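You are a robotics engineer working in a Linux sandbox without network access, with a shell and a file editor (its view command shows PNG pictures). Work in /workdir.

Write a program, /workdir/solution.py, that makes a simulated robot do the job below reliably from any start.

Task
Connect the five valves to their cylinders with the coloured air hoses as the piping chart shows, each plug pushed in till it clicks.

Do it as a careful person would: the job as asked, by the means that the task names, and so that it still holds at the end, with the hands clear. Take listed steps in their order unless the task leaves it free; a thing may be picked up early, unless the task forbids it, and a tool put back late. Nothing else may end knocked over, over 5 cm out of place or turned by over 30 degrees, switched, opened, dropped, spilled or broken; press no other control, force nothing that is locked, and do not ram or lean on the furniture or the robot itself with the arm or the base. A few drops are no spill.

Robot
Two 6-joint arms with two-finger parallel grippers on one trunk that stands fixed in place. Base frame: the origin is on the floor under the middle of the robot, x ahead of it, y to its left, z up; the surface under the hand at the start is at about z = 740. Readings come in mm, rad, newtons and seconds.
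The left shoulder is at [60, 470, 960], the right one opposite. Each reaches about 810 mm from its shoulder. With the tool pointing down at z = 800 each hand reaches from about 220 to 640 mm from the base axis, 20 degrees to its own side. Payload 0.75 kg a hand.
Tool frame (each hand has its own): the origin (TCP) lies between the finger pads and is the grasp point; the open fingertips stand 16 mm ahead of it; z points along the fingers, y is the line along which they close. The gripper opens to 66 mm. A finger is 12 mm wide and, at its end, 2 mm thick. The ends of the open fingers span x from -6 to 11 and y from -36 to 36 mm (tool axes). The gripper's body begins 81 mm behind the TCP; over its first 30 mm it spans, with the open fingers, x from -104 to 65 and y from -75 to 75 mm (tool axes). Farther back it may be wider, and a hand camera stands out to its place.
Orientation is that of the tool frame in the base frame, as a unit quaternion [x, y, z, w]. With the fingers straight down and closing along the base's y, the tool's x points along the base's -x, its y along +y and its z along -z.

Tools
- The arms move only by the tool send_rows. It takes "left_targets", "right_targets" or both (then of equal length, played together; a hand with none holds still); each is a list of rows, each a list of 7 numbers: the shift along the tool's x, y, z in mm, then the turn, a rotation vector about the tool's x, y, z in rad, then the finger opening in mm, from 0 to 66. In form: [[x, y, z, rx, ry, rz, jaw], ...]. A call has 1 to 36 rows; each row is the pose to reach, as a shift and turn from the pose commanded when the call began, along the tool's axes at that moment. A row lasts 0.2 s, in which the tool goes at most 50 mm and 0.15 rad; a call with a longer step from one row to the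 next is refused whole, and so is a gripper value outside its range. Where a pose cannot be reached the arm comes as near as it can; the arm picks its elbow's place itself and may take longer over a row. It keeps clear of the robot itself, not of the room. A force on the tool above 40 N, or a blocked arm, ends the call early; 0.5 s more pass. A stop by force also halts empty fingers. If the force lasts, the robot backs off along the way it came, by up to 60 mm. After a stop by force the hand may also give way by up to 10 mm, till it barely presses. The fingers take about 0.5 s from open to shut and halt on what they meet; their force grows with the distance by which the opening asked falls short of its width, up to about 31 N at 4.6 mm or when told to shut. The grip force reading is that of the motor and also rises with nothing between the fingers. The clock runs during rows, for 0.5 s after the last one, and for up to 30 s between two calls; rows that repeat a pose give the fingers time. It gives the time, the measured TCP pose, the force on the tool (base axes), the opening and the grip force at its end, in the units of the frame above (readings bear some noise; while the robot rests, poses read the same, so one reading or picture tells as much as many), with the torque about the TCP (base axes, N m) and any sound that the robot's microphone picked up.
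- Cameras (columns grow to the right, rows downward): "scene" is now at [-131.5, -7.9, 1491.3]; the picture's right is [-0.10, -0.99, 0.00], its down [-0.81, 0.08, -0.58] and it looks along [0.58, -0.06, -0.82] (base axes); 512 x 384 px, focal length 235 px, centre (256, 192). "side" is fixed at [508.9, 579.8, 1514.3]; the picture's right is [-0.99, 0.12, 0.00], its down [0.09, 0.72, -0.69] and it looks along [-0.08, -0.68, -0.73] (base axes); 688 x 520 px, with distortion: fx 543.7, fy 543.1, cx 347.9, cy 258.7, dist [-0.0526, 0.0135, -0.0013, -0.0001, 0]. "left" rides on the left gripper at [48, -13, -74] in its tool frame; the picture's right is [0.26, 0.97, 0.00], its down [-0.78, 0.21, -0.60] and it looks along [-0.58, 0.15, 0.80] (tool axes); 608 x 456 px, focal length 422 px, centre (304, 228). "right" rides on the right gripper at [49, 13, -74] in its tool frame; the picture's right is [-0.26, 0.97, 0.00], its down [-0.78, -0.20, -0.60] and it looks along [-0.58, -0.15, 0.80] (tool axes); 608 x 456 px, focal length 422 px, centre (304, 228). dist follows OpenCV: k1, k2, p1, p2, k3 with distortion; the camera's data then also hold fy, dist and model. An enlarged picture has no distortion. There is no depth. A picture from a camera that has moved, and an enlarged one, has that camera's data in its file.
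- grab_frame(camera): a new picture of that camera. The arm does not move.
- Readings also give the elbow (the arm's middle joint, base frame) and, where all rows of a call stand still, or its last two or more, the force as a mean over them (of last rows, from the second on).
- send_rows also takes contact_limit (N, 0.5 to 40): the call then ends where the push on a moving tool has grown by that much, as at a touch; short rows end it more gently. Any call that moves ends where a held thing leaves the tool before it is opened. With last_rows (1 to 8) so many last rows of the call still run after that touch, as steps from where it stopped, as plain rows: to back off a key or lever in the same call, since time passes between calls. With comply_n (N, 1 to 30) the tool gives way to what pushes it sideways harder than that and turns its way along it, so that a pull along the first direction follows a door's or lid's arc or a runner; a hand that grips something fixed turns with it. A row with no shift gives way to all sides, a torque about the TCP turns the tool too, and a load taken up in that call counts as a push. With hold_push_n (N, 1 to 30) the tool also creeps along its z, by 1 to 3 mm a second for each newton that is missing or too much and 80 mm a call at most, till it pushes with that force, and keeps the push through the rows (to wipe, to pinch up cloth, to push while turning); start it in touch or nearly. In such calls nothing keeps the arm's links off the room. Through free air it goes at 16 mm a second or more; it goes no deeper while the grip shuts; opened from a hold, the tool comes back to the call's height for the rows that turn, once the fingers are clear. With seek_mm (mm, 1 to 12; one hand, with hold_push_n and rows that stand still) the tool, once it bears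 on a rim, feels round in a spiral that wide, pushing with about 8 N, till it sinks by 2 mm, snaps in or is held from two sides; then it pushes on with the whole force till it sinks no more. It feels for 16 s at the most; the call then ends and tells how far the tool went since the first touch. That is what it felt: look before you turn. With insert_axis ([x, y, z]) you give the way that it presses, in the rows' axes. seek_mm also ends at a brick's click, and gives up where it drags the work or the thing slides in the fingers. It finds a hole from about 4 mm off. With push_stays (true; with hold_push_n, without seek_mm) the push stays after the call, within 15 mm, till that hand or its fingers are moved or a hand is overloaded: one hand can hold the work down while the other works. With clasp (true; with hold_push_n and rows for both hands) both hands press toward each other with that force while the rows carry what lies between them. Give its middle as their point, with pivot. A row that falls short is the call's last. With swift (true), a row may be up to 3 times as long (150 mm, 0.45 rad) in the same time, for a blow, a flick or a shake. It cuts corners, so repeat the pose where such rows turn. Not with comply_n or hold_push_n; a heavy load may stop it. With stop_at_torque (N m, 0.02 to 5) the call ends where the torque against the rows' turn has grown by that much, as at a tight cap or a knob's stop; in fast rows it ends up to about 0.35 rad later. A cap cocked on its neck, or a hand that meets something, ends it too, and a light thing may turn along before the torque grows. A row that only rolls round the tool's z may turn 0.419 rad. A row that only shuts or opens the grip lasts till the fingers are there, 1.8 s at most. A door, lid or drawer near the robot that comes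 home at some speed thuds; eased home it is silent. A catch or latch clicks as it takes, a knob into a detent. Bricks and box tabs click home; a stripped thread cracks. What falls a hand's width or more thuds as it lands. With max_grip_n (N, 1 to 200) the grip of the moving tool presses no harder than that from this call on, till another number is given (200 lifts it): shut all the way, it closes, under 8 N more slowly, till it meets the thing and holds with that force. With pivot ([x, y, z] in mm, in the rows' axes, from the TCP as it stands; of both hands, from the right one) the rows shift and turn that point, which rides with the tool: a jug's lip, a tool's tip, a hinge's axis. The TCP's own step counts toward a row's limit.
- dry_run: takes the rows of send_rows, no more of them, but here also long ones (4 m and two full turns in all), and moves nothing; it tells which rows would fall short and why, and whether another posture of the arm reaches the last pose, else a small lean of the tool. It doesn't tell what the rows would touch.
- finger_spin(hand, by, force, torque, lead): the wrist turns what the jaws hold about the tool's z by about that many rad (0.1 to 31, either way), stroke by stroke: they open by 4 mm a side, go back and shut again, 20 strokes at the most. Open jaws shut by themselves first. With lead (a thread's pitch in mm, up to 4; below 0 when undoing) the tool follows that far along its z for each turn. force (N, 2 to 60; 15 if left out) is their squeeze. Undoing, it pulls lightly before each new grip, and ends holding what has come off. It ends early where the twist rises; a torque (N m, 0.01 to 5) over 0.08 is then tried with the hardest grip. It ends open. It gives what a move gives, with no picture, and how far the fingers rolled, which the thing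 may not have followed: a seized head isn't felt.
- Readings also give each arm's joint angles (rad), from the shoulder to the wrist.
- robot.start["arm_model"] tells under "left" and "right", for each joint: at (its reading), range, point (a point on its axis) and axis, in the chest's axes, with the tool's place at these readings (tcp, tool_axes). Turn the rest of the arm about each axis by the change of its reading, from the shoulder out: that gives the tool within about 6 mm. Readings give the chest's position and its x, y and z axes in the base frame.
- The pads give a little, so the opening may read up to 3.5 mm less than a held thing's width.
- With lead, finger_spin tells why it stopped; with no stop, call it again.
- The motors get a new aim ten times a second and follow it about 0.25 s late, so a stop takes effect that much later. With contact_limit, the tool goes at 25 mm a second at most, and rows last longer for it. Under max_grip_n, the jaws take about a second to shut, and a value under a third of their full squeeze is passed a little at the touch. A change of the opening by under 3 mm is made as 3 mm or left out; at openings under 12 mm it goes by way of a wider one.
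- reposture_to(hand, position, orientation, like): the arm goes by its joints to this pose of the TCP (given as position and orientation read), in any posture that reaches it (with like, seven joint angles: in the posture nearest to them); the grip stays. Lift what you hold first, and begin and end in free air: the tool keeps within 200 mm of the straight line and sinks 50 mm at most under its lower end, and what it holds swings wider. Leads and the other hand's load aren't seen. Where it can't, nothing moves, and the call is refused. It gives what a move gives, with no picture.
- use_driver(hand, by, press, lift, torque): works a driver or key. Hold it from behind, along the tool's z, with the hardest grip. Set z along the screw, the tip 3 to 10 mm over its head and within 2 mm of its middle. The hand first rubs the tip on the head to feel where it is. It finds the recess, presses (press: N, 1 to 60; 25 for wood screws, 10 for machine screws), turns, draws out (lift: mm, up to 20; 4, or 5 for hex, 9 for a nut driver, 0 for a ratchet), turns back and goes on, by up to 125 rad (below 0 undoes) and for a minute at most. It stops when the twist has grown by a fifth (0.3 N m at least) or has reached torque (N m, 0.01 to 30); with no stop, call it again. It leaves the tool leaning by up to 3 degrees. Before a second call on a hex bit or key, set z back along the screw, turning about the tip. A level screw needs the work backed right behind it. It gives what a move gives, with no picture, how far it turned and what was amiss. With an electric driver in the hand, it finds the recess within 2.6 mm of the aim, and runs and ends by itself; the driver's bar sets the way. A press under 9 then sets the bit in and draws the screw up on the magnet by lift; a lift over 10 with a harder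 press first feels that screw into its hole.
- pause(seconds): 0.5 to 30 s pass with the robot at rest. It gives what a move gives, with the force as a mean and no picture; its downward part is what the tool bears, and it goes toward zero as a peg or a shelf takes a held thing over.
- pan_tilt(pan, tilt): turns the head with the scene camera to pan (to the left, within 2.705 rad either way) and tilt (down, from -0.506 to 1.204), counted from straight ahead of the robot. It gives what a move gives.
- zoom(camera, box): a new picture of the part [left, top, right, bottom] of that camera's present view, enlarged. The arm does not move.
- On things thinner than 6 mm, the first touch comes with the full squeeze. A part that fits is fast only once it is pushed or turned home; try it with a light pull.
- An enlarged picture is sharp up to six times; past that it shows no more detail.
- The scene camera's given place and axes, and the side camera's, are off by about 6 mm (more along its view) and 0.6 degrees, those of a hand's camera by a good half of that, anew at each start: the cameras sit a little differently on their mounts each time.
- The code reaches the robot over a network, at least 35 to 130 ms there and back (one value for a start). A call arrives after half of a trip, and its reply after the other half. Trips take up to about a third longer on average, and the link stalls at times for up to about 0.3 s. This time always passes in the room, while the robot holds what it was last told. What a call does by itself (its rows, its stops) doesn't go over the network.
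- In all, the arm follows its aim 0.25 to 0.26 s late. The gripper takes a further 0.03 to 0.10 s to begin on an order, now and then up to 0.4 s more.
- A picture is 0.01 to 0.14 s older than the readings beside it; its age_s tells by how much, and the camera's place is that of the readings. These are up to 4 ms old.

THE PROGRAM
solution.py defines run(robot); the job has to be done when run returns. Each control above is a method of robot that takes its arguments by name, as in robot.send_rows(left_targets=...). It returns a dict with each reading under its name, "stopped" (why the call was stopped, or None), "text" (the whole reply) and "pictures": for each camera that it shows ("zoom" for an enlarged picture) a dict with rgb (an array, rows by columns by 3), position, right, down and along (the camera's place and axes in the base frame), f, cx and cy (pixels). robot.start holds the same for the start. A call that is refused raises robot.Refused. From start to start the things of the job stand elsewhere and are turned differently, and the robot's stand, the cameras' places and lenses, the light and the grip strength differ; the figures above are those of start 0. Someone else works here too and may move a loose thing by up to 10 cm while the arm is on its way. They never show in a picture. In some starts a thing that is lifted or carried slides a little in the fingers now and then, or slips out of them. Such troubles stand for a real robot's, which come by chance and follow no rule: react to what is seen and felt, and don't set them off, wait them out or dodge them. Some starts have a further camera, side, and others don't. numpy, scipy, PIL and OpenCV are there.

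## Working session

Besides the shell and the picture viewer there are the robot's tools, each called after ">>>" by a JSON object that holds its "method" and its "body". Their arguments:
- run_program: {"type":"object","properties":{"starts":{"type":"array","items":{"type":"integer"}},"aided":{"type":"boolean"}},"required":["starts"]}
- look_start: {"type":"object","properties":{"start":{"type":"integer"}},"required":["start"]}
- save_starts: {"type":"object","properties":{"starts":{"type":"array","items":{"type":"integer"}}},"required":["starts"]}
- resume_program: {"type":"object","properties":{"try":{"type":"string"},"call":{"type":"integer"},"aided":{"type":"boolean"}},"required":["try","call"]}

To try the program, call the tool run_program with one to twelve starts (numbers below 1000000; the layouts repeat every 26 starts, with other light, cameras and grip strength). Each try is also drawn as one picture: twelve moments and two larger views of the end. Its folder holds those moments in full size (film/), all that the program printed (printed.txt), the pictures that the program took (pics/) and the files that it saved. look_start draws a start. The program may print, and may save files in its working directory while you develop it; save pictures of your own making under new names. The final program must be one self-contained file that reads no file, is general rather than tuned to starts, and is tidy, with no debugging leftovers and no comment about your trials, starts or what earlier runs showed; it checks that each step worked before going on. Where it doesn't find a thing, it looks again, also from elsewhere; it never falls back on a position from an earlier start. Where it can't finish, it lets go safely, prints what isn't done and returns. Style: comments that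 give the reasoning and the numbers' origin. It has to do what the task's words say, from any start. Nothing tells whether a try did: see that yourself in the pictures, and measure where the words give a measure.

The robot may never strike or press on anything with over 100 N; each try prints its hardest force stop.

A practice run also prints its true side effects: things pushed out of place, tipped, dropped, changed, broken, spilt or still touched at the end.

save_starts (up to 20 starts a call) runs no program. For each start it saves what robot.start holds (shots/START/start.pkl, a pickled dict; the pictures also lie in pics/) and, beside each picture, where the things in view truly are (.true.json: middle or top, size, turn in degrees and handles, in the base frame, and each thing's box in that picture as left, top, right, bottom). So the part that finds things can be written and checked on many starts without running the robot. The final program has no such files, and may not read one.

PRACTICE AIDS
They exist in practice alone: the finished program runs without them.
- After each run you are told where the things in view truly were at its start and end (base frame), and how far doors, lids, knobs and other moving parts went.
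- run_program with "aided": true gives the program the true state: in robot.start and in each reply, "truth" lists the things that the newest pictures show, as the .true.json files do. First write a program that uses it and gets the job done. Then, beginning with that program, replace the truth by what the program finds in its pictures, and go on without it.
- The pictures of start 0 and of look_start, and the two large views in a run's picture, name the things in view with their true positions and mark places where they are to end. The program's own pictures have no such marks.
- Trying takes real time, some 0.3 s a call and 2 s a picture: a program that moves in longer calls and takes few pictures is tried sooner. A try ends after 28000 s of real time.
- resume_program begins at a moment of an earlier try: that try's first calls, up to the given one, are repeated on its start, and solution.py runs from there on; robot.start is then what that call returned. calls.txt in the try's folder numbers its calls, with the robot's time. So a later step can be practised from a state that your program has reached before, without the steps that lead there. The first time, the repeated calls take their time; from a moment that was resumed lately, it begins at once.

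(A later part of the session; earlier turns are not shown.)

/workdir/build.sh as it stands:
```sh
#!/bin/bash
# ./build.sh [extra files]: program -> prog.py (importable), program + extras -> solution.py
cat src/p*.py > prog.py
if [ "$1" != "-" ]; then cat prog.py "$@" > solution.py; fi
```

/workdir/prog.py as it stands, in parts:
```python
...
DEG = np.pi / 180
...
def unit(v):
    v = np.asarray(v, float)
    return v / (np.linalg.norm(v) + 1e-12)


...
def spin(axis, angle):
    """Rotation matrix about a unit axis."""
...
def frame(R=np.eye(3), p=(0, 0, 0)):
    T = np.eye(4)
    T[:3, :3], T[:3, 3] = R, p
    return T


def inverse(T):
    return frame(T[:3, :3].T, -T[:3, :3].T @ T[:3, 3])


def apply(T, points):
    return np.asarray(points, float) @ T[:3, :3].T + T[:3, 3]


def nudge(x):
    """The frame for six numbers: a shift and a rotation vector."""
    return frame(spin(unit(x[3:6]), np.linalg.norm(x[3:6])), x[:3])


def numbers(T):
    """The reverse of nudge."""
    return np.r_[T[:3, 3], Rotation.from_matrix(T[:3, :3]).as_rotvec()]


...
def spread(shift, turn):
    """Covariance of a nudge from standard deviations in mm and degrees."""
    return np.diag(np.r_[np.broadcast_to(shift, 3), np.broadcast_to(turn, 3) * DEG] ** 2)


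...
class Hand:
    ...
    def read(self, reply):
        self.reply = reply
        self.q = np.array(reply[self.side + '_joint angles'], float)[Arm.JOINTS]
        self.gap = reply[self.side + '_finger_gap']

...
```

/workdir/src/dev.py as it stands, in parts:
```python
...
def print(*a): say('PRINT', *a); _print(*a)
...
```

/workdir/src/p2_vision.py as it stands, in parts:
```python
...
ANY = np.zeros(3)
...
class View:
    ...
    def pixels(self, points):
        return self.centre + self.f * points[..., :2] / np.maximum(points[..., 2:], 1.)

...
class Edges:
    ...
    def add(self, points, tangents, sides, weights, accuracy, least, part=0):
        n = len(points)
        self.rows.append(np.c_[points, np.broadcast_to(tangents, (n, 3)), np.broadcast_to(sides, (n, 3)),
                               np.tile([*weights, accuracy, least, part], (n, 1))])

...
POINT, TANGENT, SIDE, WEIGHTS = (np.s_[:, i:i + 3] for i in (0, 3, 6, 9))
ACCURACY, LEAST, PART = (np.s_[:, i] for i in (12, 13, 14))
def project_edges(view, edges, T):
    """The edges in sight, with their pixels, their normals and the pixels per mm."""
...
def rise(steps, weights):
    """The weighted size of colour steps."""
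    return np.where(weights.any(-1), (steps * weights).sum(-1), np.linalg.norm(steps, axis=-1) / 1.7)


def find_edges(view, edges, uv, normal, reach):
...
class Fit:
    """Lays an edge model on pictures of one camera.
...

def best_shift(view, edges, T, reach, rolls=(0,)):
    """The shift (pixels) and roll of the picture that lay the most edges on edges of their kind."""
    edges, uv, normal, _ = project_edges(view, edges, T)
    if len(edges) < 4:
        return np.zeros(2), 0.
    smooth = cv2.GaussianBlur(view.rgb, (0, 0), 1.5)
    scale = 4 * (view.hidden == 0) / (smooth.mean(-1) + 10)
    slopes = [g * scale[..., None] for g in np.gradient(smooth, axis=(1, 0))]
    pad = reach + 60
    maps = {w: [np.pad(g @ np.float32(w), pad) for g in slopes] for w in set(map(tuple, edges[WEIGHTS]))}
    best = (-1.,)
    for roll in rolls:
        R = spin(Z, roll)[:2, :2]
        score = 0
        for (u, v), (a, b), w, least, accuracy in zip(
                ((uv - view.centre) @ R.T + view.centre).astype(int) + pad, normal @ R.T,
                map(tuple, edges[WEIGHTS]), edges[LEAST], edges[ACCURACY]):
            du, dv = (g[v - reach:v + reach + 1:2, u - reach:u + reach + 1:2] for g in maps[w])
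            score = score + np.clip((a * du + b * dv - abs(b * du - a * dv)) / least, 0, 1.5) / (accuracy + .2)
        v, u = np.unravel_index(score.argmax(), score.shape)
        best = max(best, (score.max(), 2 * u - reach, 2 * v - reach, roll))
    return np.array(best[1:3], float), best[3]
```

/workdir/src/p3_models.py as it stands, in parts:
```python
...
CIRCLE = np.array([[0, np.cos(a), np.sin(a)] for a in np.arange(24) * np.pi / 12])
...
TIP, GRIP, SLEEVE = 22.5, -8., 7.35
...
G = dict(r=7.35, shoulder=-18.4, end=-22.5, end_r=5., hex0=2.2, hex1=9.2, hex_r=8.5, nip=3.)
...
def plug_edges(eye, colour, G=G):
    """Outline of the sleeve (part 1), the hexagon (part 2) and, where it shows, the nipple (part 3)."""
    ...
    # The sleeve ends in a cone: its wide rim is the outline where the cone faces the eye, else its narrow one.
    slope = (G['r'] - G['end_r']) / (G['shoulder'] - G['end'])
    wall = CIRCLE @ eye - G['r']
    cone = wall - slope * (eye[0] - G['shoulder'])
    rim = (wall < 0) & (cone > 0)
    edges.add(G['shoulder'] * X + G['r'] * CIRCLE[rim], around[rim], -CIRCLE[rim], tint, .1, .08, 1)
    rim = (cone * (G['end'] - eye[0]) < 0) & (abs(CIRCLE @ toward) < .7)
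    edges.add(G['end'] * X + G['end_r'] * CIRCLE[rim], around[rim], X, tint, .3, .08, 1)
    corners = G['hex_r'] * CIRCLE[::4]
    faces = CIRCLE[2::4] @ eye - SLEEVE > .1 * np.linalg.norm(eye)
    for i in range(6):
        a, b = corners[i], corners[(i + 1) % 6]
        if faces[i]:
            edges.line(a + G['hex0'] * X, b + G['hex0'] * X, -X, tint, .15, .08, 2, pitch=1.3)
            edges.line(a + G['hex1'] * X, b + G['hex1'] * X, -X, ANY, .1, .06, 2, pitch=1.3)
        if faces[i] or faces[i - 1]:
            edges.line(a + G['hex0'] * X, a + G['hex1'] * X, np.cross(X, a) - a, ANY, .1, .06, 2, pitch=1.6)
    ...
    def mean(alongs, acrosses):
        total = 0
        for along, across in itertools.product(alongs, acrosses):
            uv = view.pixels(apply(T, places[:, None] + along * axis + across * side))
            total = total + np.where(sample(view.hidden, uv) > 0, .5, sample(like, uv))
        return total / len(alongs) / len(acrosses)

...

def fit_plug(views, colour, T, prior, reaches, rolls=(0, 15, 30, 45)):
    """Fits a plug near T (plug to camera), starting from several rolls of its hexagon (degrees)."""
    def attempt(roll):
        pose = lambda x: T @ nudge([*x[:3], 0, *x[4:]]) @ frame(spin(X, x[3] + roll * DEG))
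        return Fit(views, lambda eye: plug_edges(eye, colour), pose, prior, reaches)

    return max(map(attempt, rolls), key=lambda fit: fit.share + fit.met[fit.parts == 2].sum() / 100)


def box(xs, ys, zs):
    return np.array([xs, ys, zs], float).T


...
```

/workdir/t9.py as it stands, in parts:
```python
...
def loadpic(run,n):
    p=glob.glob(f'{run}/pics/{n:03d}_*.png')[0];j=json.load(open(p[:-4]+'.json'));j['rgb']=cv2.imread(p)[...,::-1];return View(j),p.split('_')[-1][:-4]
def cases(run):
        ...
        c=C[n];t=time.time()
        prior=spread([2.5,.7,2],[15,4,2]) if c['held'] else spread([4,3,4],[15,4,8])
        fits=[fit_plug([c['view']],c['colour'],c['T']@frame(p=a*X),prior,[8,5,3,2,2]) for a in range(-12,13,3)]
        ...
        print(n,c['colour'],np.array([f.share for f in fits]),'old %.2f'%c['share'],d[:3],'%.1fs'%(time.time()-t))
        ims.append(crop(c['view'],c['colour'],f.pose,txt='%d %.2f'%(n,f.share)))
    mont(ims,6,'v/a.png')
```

View /workdir/v/a.png

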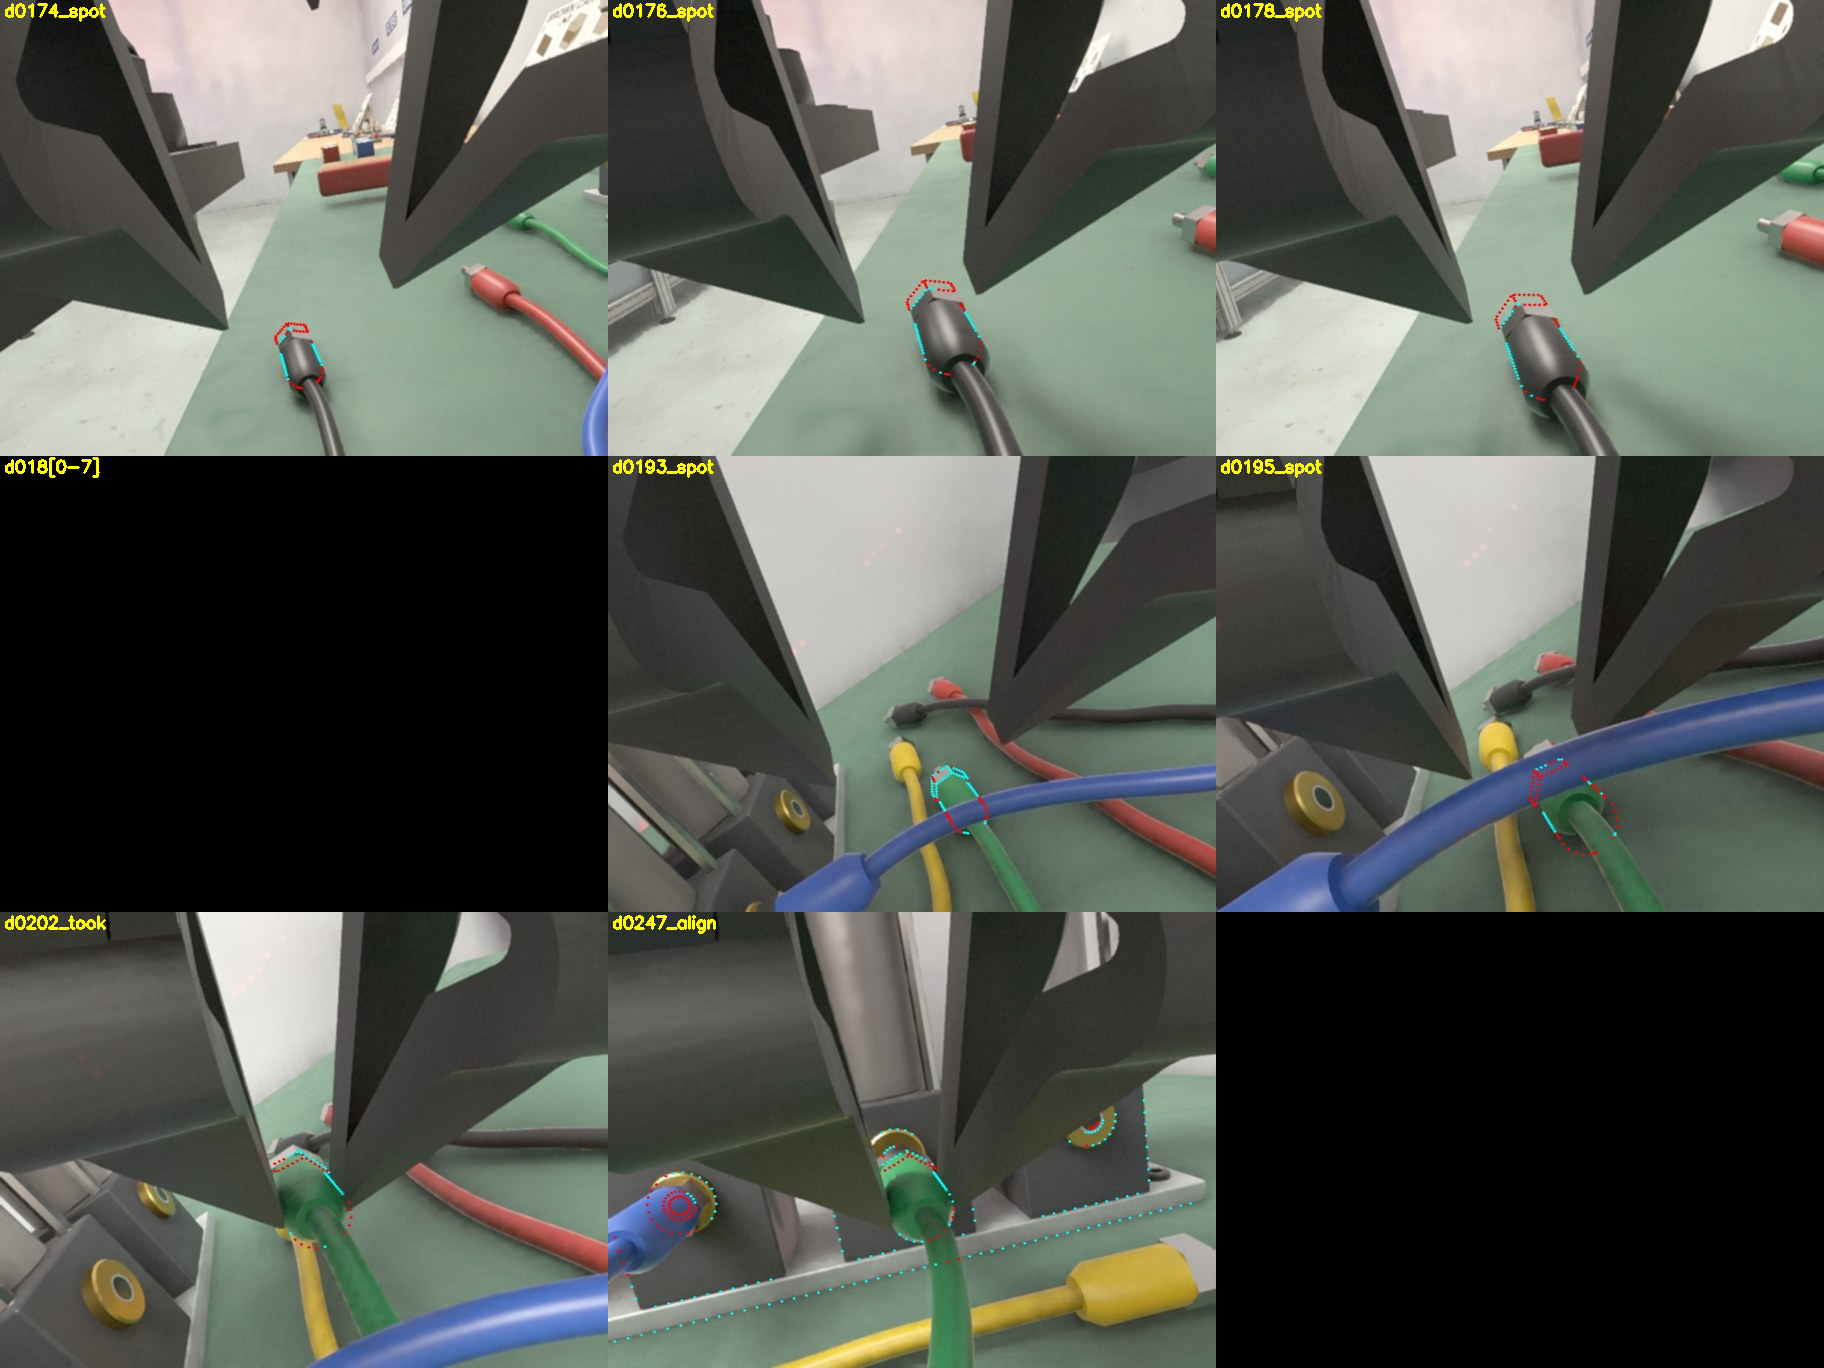

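```bash
cd /workdir && ls runs/019_start0/pics/*.png | xargs -n1 basename | tr '\n' ' '; sed -n '28,36p' runs/019_start0/calls.txt
```

```text
000_left.png 000_right.png 000_scene.png 000_side.png 004_scene.png 005_zoom.png 006_zoom.png 007_zoom.png 008_zoom.png 009_left.png 012_left.png 014_left.png 017_left.png 019_left.png 022_right.png 024_right.png 027_right.png 030_right.png 033_right.png 035_zoom.png 036_zoom.png 037_zoom.png 040_right.png 042_right.png 050_right.png 054_right.png 058_right.png 062_right.png 069_right.png 073_right.png 077_right.png 085_right.png 094_right.png 101_zoom.png 102_zoom.png 103_zoom.png 106_right.png 108_right.png 116_right.png 121_right.png 125_right.png 129_right.png 137_right.png 146_right.png 152_zoom.png 153_zoom.png 154_zoom.png 156_right.png 158_right.png 166_right.png 170_right.png 174_right.png 177_right.png 185_right.png 197_zoom.png 198_zoom.png 199_zoom.png 202_right.png 204_right.png 206_right.png 213_right.png 218_zoom.png 219_zoom.png 220_zoom.png 223_right.png 225_right.png 232_right.png 236_right.png 240_right.png 243_right.png 250_right.png 255_right.png 258_right.png 265_right.png 269_right.png 273_right.png 280_right.png 28 46.8 s send_rows
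29 46.9 s zoom
30 46.9 s zoom
31 47.0 s zoom
32 54.1 s send_rows
33 54.2 s grab_frame
34 55.9 s send_rows
35 56.0 s grab_frame
36 57.0 s send_rows
```

```bash
cd /workdir && python3 - <<'E'
s=open('t9.py').read()
s=s.replace("    p=glob.glob(f'{run}/pics/{n:03d}_*.png')[0];","    calls=[int(l.split()[0]) for l in open(run+'/calls.txt') if 'grab_frame' in l or 'zoom' in l]\n    p=sorted([p for p in glob.glob(f'{run}/pics/*.png') if '/000_' not in p],key=lambda p:int(os.path.basename(p).split('_')[0]))[calls.index(n)];")
open('t9.py','w').write(s)
E
python3 t9.py runs/019_start0 33 35 42 133 135 142 152 174 176 178 185 193 195 202 205 212 247 98
```

```text
33 blue [0.53 0.82 0.82 0.82 0.84 0.82 0.76 0.52 0.19] old 0.82 [-6.13 -0.29  0.31] 0.3s
35 blue [0.55 0.89 0.89 0.89 0.89 0.39 0.41 0.35 0.22] old 0.89 [-7.03 -0.07  0.12] 0.4s
42 blue [0.35 0.41 0.56 0.54 0.83 0.83 0.8  0.79 0.5 ] old 0.83 [ 0.24 -0.06  0.49] 0.4s
133 black [0.47 0.49 0.67 0.69 0.68 0.68 0.64 0.38 0.22] old 0.69 [-1.45 -0.5  -1.63] 0.5s
135 black [0.55 0.68 0.79 0.79 0.68 0.65 0.63 0.49 0.29] old 0.72 [-6.92  0.06  1.01] 0.5s
142 black [0.36 0.37 0.48 0.45 0.46 0.48 0.45 0.5  0.5 ] old 0.58 [ 9.79 -0.03 -1.5 ] 0.4s
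152 black [0.43 0.46 0.41 0.77 0.68 0.45 0.39 0.42 0.34] old 0.51 [-2.98  0.99  0.43] 0.4s
174 black [0.78 0.76 0.76 0.48 0.45 0.37 0.36 0.22 0.08] old 0.45 [-6.73 -2.47 -3.42] 0.3s
176 black [0.54 0.5  0.5  0.5  0.38 0.24 0.16 0.15 0.12] old 0.43 [-11.67  -1.67  -2.74] 0.4s
178 black [0.89 0.89 0.65 0.44 0.43 0.41 0.37 0.3  0.24] old 0.43 [-6.04 -1.67 -2.43] 0.3s
185 black [0.49 0.57 0.22 0.26 0.25 0.16 0.18 0.18 0.15] old 0.25 [-7.51  0.03 -1.44] 0.4s
193 green [0.73 0.7  0.7  0.69 0.73 0.38 0.25 0.22 0.16] old 0.68 [-7.48  1.01 -1.55] 0.4s
195 green [0.21 0.2  0.26 0.22 0.26 0.32 0.33 0.35 0.38] old 0.26 [ 5.28 -0.65  2.83] 0.3s
202 green [0.25 0.3  0.24 0.41 0.48 0.64 0.56 0.78 0.62] old 0.53 [ 6.73 -1.57  0.82] 0.3s
205 green [0.25 0.27 0.48 0.4  0.63 0.91 0.9  0.87 0.89] old 0.48 [ 2.62 -0.15  1.1 ] 0.3s
212 green [0.35 0.5  0.58 0.62 0.62 0.58 0.75 0.78 0.8 ] old 0.65 [10.95  0.01 -0.84] 0.4s
247 green [0.28 0.52 0.51 0.6  0.61 0.61 0.69 0.64 0.6 ] old 0.58 [ 5.44 -0.12  0.5 ] 0.4s
98 blue [0.3  0.44 0.56 0.52 0.88 0.89 0.75 0.68 0.71] old 0.88 [1.26 0.57 1.03] 0.5s
```

View /workdir/v/a.png

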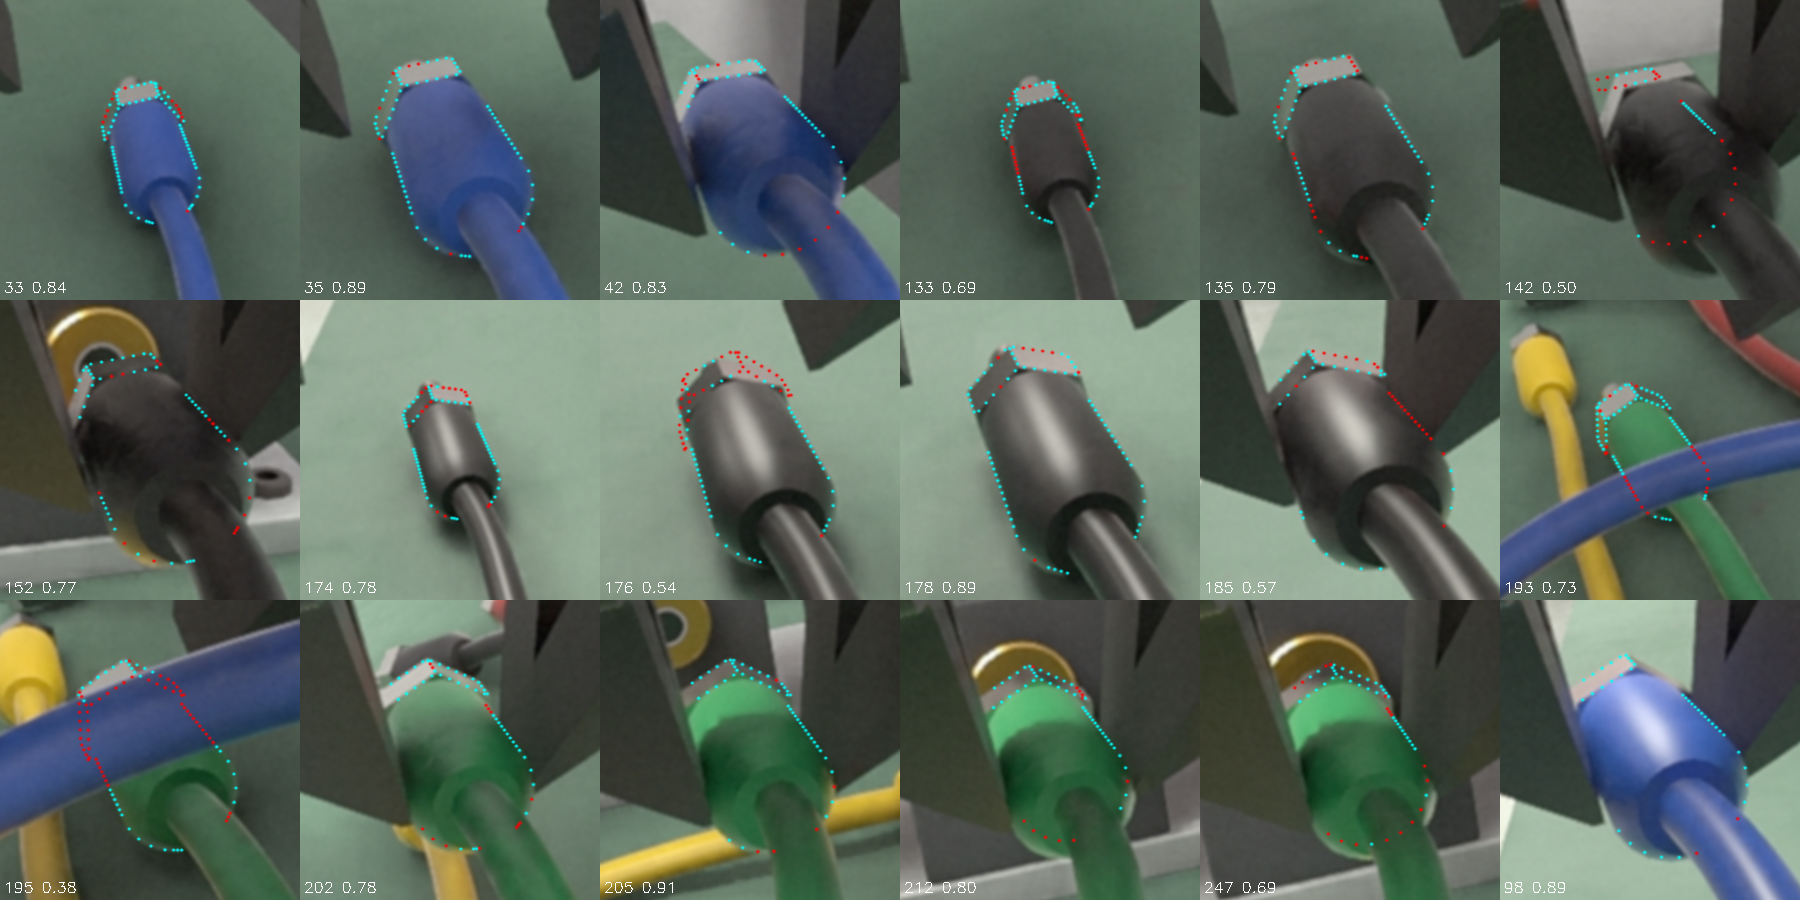

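```bash
cd /workdir && python3 - <<'E'
s=open('src/p2_vision.py').read()
a=s.index('def best_shift')
s=s[:a]+'''class Matcher:
    """Scores a model's edges at every shift of the picture, up to a reach in pixels."""

    def __init__(self, view, reach, stride=1):
        self.view, self.reach, self.stride, self.maps = view, reach, stride, {}
        smooth = cv2.GaussianBlur(view.rgb, (0, 0), .6 + stride / 2)
        scale = 4 * (view.hidden == 0) / (smooth.mean(-1) + 10)
        self.slopes = [g * np.float32(scale[..., None]) for g in np.gradient(smooth, axis=(1, 0))]
        steps = np.arange(-reach, reach + 1, stride)
        self.shifts = np.stack(np.meshgrid(steps, steps), -1)

    def response(self, weights, least, direction):
        """How well each pixel shows an edge of one kind whose normal points in one of 24 directions."""
        key = weights, least, direction
        if key not in self.maps:
            (du, dv), c, s = self.slopes, float(np.cos(direction * np.pi / 12)), float(np.sin(direction * np.pi / 12))
            along, across = (rise(g, np.float32(weights)) for g in (c * du + s * dv, c * dv - s * du))
            # Strong edges count a little more, which centres the match on them.
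            strength = np.maximum(along - 1.5 * abs(across), 0) / float(least)
            self.maps[key] = np.pad(strength / (strength + 1), self.reach)
        return self.maps[key]

    def scores(self, edges, T):
        edges, uv, normal, _ = project_edges(self.view, edges, T)
        total, span = np.zeros(self.shifts.shape[:2], np.float32), 2 * self.reach + 1
        directions = np.round(np.arctan2(normal[:, 1], normal[:, 0]) * 12 / np.pi).astype(int) % 24
        for (u, v), weights, least, direction in zip(uv.astype(int).tolist(), edges[WEIGHTS].tolist(),
                                                     edges[LEAST].tolist(), directions.tolist()):
            response = self.response(tuple(weights), least, direction if any(weights) else direction % 12)
            total += response[v:v + span:self.stride, u:u + span:self.stride]
        return total / max(len(edges), 20)

    def best(self, edges, T):
        """The best score and its shift."""
        scores = self.scores(edges, T)
        return scores.max(), self.shifts.reshape(-1, 2)[scores.argmax()]
'''
s=s.replace('''    """The weighted size of colour steps."""
''','''    """The weighted size of colour steps."""
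    if weights.ndim == 1:
        return steps @ weights if weights.any() else np.sqrt(np.einsum('...i,...i', steps, steps)) / 1.7
''')
open('src/p2_vision.py','w').write(s)
s=open('src/p3_models.py').read()
a=s.index('def fit_plug');b=s.index('def box(')
s=s[:a]+'''def fit_plug(view, colour, T, prior, search=True):
    """Fits a plug near T (plug to camera), after a search through all that the prior allows."""
    pose = lambda x: T @ nudge([*x[:3], 0, *x[4:]]) @ frame(spin(X, x[3]))
    fit = lambda x, reaches: Fit([view], lambda eye: plug_edges(eye, colour), pose, prior, reaches, x)
    if not search:
        return fit(None, [4, 3, 2, 2])
    doubt, firmness = np.sqrt(np.diag(prior)), np.linalg.inv(prior)
    ray, per_pixel = T[:3, :3].T @ unit(T[:3, 3]), T[2, 3] / view.f
    matcher = Matcher(view, int(3 * doubt[:3].max() / per_pixel * .7))
    moves = matcher.shifts @ T[:2, :3] * per_pixel
    # The steps shift the outline by some 3 pixels at the 100 mm from the camera to the fingertips.
    tries = lambda deviation, step: np.arange(-round(2 * deviation / step), round(2 * deviation / step) + 1) * step
    starts = []
    for roll in np.arange(-30, 30, 10) * DEG:
        edges, found = plug_edges(inverse(pose([0, 0, 0, roll, 0, 0]))[:3, 3], colour), []
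        for depth, pitch, yaw in itertools.product(tries(np.sqrt(ray @ prior[:3, :3] @ ray), 4),
                                                   tries(doubt[4], 3 * DEG), tries(doubt[5], 4 * DEG)):
            x = np.r_[depth * ray, roll, pitch, yaw]
            places = x[:3] + moves
            odd = ((places @ firmness[:3, :3]) * places).sum(-1) + x[3:] @ firmness[3:, 3:] @ x[3:]
            scores = matcher.scores(edges, pose(x)) - .004 * odd
            found.append((scores.max(), *places.reshape(-1, 3)[scores.argmax()], *x[3:]))
        starts.append(max(found))
    fits = [(score, fit(x, [3, 2, 2])) for score, *x in sorted(starts)[-3:]]
    score, best = max(fits, key=lambda f: f[0] + f[1].share / 2)
    best.score = score
    return best


'''+s[b:]
s=s.replace('''    corners = G['hex_r'] * CIRCLE[::4]''','''    rim = CIRCLE @ toward > .3 if eye[0] < G['end'] - aside else []
    edges.add(G['end'] * X + G['end_r'] * CIRCLE[rim], around[rim], X, ANY, .15, .06, 1)
    corners = G['hex_r'] * CIRCLE[::4]''')
open('src/p3_models.py','w').write(s)
s=open('t9.py').read()
a=s.index("        prior=spread");b=s.index("        ims.append")
s=s[:a]+'''        prior=spread([4,.4,2.5],[40,3,.7]) if c['held'] else spread([5,3,3],[40,1.5,5])
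        T=c['T']
        if c['held']:
            h=inverse(c['mount'])@T;x=unit(h[:3,0]*(1,0,1));z=np.cross(x,Y);T=c['mount']@frame(np.c_[x,Y,z],h[:3,3]*(1,0,1))
        f=fit_plug(c['view'],c['colour'],T,prior);d=numbers(inverse(c['T'])@f.pose);h=inverse(c['mount'])@f.pose
        print(n,c['colour'],'%.2f %.2f'%(f.share,f.score),'old %.2f'%c['share'],d[:3],'%.1fs'%(time.time()-t),(apply(h,GRIP*X),'tip',apply(h,TIP*X),'lean %.1f skew %.1f roll %.0f'%(np.arctan2(h[2,0],-h[0,0])/DEG,np.arcsin(h[1,0])/DEG,f.x[3]/DEG%60)) if c['held'] else '')
'''+s[b:]
open('t9.py','w').write(s)
E
./build.sh -; python3 t9.py runs/019_start0 33 35 42 65 80 133 135 142 145 152 159 174 176 178 185 193 195 202 205 212 247 98 109 124 | sed 's/array//g'
```

```text
33 blue 0.84 0.67 old 0.82 [-6.18 -0.28  0.32] 1.1s 
35 blue 0.91 0.66 old 0.89 [-6.89 -0.09  0.05] 1.2s 
42 blue 0.85 0.60 old 0.83 [ 0.12 -0.03  0.53] 0.7s (([ 3.16, -0.04,  9.41]), 'tip', ([-20.19,  -0.03,  29.03]), 'lean 40.0 skew 0.0 roll 4')
65 blue 0.81 0.62 old 0.83 [ 0.19 -0.01 -0.03] 0.8s (([ 2.81, -0.07,  9.85]), 'tip', ([-20.62,  -0.09,  29.37]), 'lean 39.8 skew -0.0 roll 5')
80 blue 0.75 0.66 old 0.79 [-0.03  0.01  0.15] 0.8s (([ 2.84, -0.01,  9.78]), 'tip', ([-20.91,  -0.16,  28.91]), 'lean 38.8 skew -0.3 roll 6')
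133 black 0.68 0.52 old 0.69 [-2.16 -0.45 -1.28] 1.1s 
135 black 0.86 0.59 old 0.72 [-7.48  0.13  1.24] 1.3s 
142 black 0.78 0.54 old 0.58 [-6.31  2.91  1.83] 0.7s (([9.05, 0.  , 5.16]), 'tip', ([-13.88,  -0.39,  25.26]), 'lean 41.2 skew -0.7 roll 1')
145 black 0.75 0.46 old 0.58 [-3.44  1.45  0.45] 0.8s (([ 7.34, -0.29,  7.93]), 'tip', ([-15.89,  -0.48,  27.7 ]), 'lean 40.4 skew -0.4 roll 1')
152 black 0.76 0.43 old 0.51 [-3.81  1.44  0.44] 0.7s (([ 7.49, -0.37,  7.7 ]), 'tip', ([-15.74,  -0.45,  27.47]), 'lean 40.4 skew -0.1 roll 2')
159 black 0.77 0.49 old 0.53 [-3.89  1.53  0.55] 0.7s (([ 7.51, -0.43,  7.59]), 'tip', ([-15.8 ,  -0.46,  27.26]), 'lean 40.2 skew -0.1 roll 1')
174 black 0.79 0.64 old 0.45 [-6.17 -2.57 -3.79] 1.0s 
176 black 0.84 0.60 old 0.43 [-12.06  -1.76  -3.17] 1.2s 
178 black 0.88 0.67 old 0.43 [-5.92 -1.69 -2.51] 1.3s 
185 black 0.62 0.44 old 0.25 [-6.51 -0.03 -1.81] 0.7s (([9.51, 0.05, 5.49]), 'tip', ([-13.84,  -0.25,  25.12]), 'lean 40.0 skew -0.6 roll 23')
193 green 0.63 0.48 old 0.68 [-6.31  1.02 -2.14] 1.1s 
195 green 0.44 0.39 old 0.26 [ 3.37 -0.72  3.65] 1.3s 
202 green 0.86 0.63 old 0.53 [ 3.17 -1.44  2.13] 0.7s (([ 0.16, -0.26, 17.14]), 'tip', ([-23.85,  -0.79,  35.95]), 'lean 38.1 skew -1.0 roll 36')
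205 green 0.90 0.68 old 0.48 [1.63 0.01 1.5 ] 0.7s (([ 0.2 , -0.24, 17.06]), 'tip', ([-23.83,  -0.78,  35.83]), 'lean 38.0 skew -1.0 roll 38')
212 green 0.79 0.64 old 0.65 [-0.68  0.25  1.83] 0.8s (([ 0.51, -0.07, 16.6 ]), 'tip', ([-23.37,  -0.37,  35.56]), 'lean 38.4 skew -0.6 roll 39')
247 green 0.84 0.62 old 0.58 [-0.61  0.15  2.05] 0.7s (([ 0.34, -0.06, 16.53]), 'tip', ([-24.05,  -0.34,  34.84]), 'lean 36.9 skew -0.5 roll 37')
98 blue 0.88 0.65 old 0.88 [0.19 0.86 1.19] 0.7s (([ 5.32, -0.14,  8.37]), 'tip', ([-17.98,   0.09,  28.04]), 'lean 40.2 skew 0.4 roll 38')
109 blue 0.73 0.64 old 0.80 [-0.16  0.05 -0.  ] 0.8s (([ 5.29, -0.06,  8.37]), 'tip', ([-17.94,   0.16,  28.13]), 'lean 40.4 skew 0.4 roll 39')
124 blue 0.60 0.64 old 0.79 [-0.61  0.94  0.75] 0.8s (([5.2 , 0.23, 7.56]), 'tip', ([-19.07,   0.41,  26.04]), 'lean 37.3 skew 0.3 roll 32')
```

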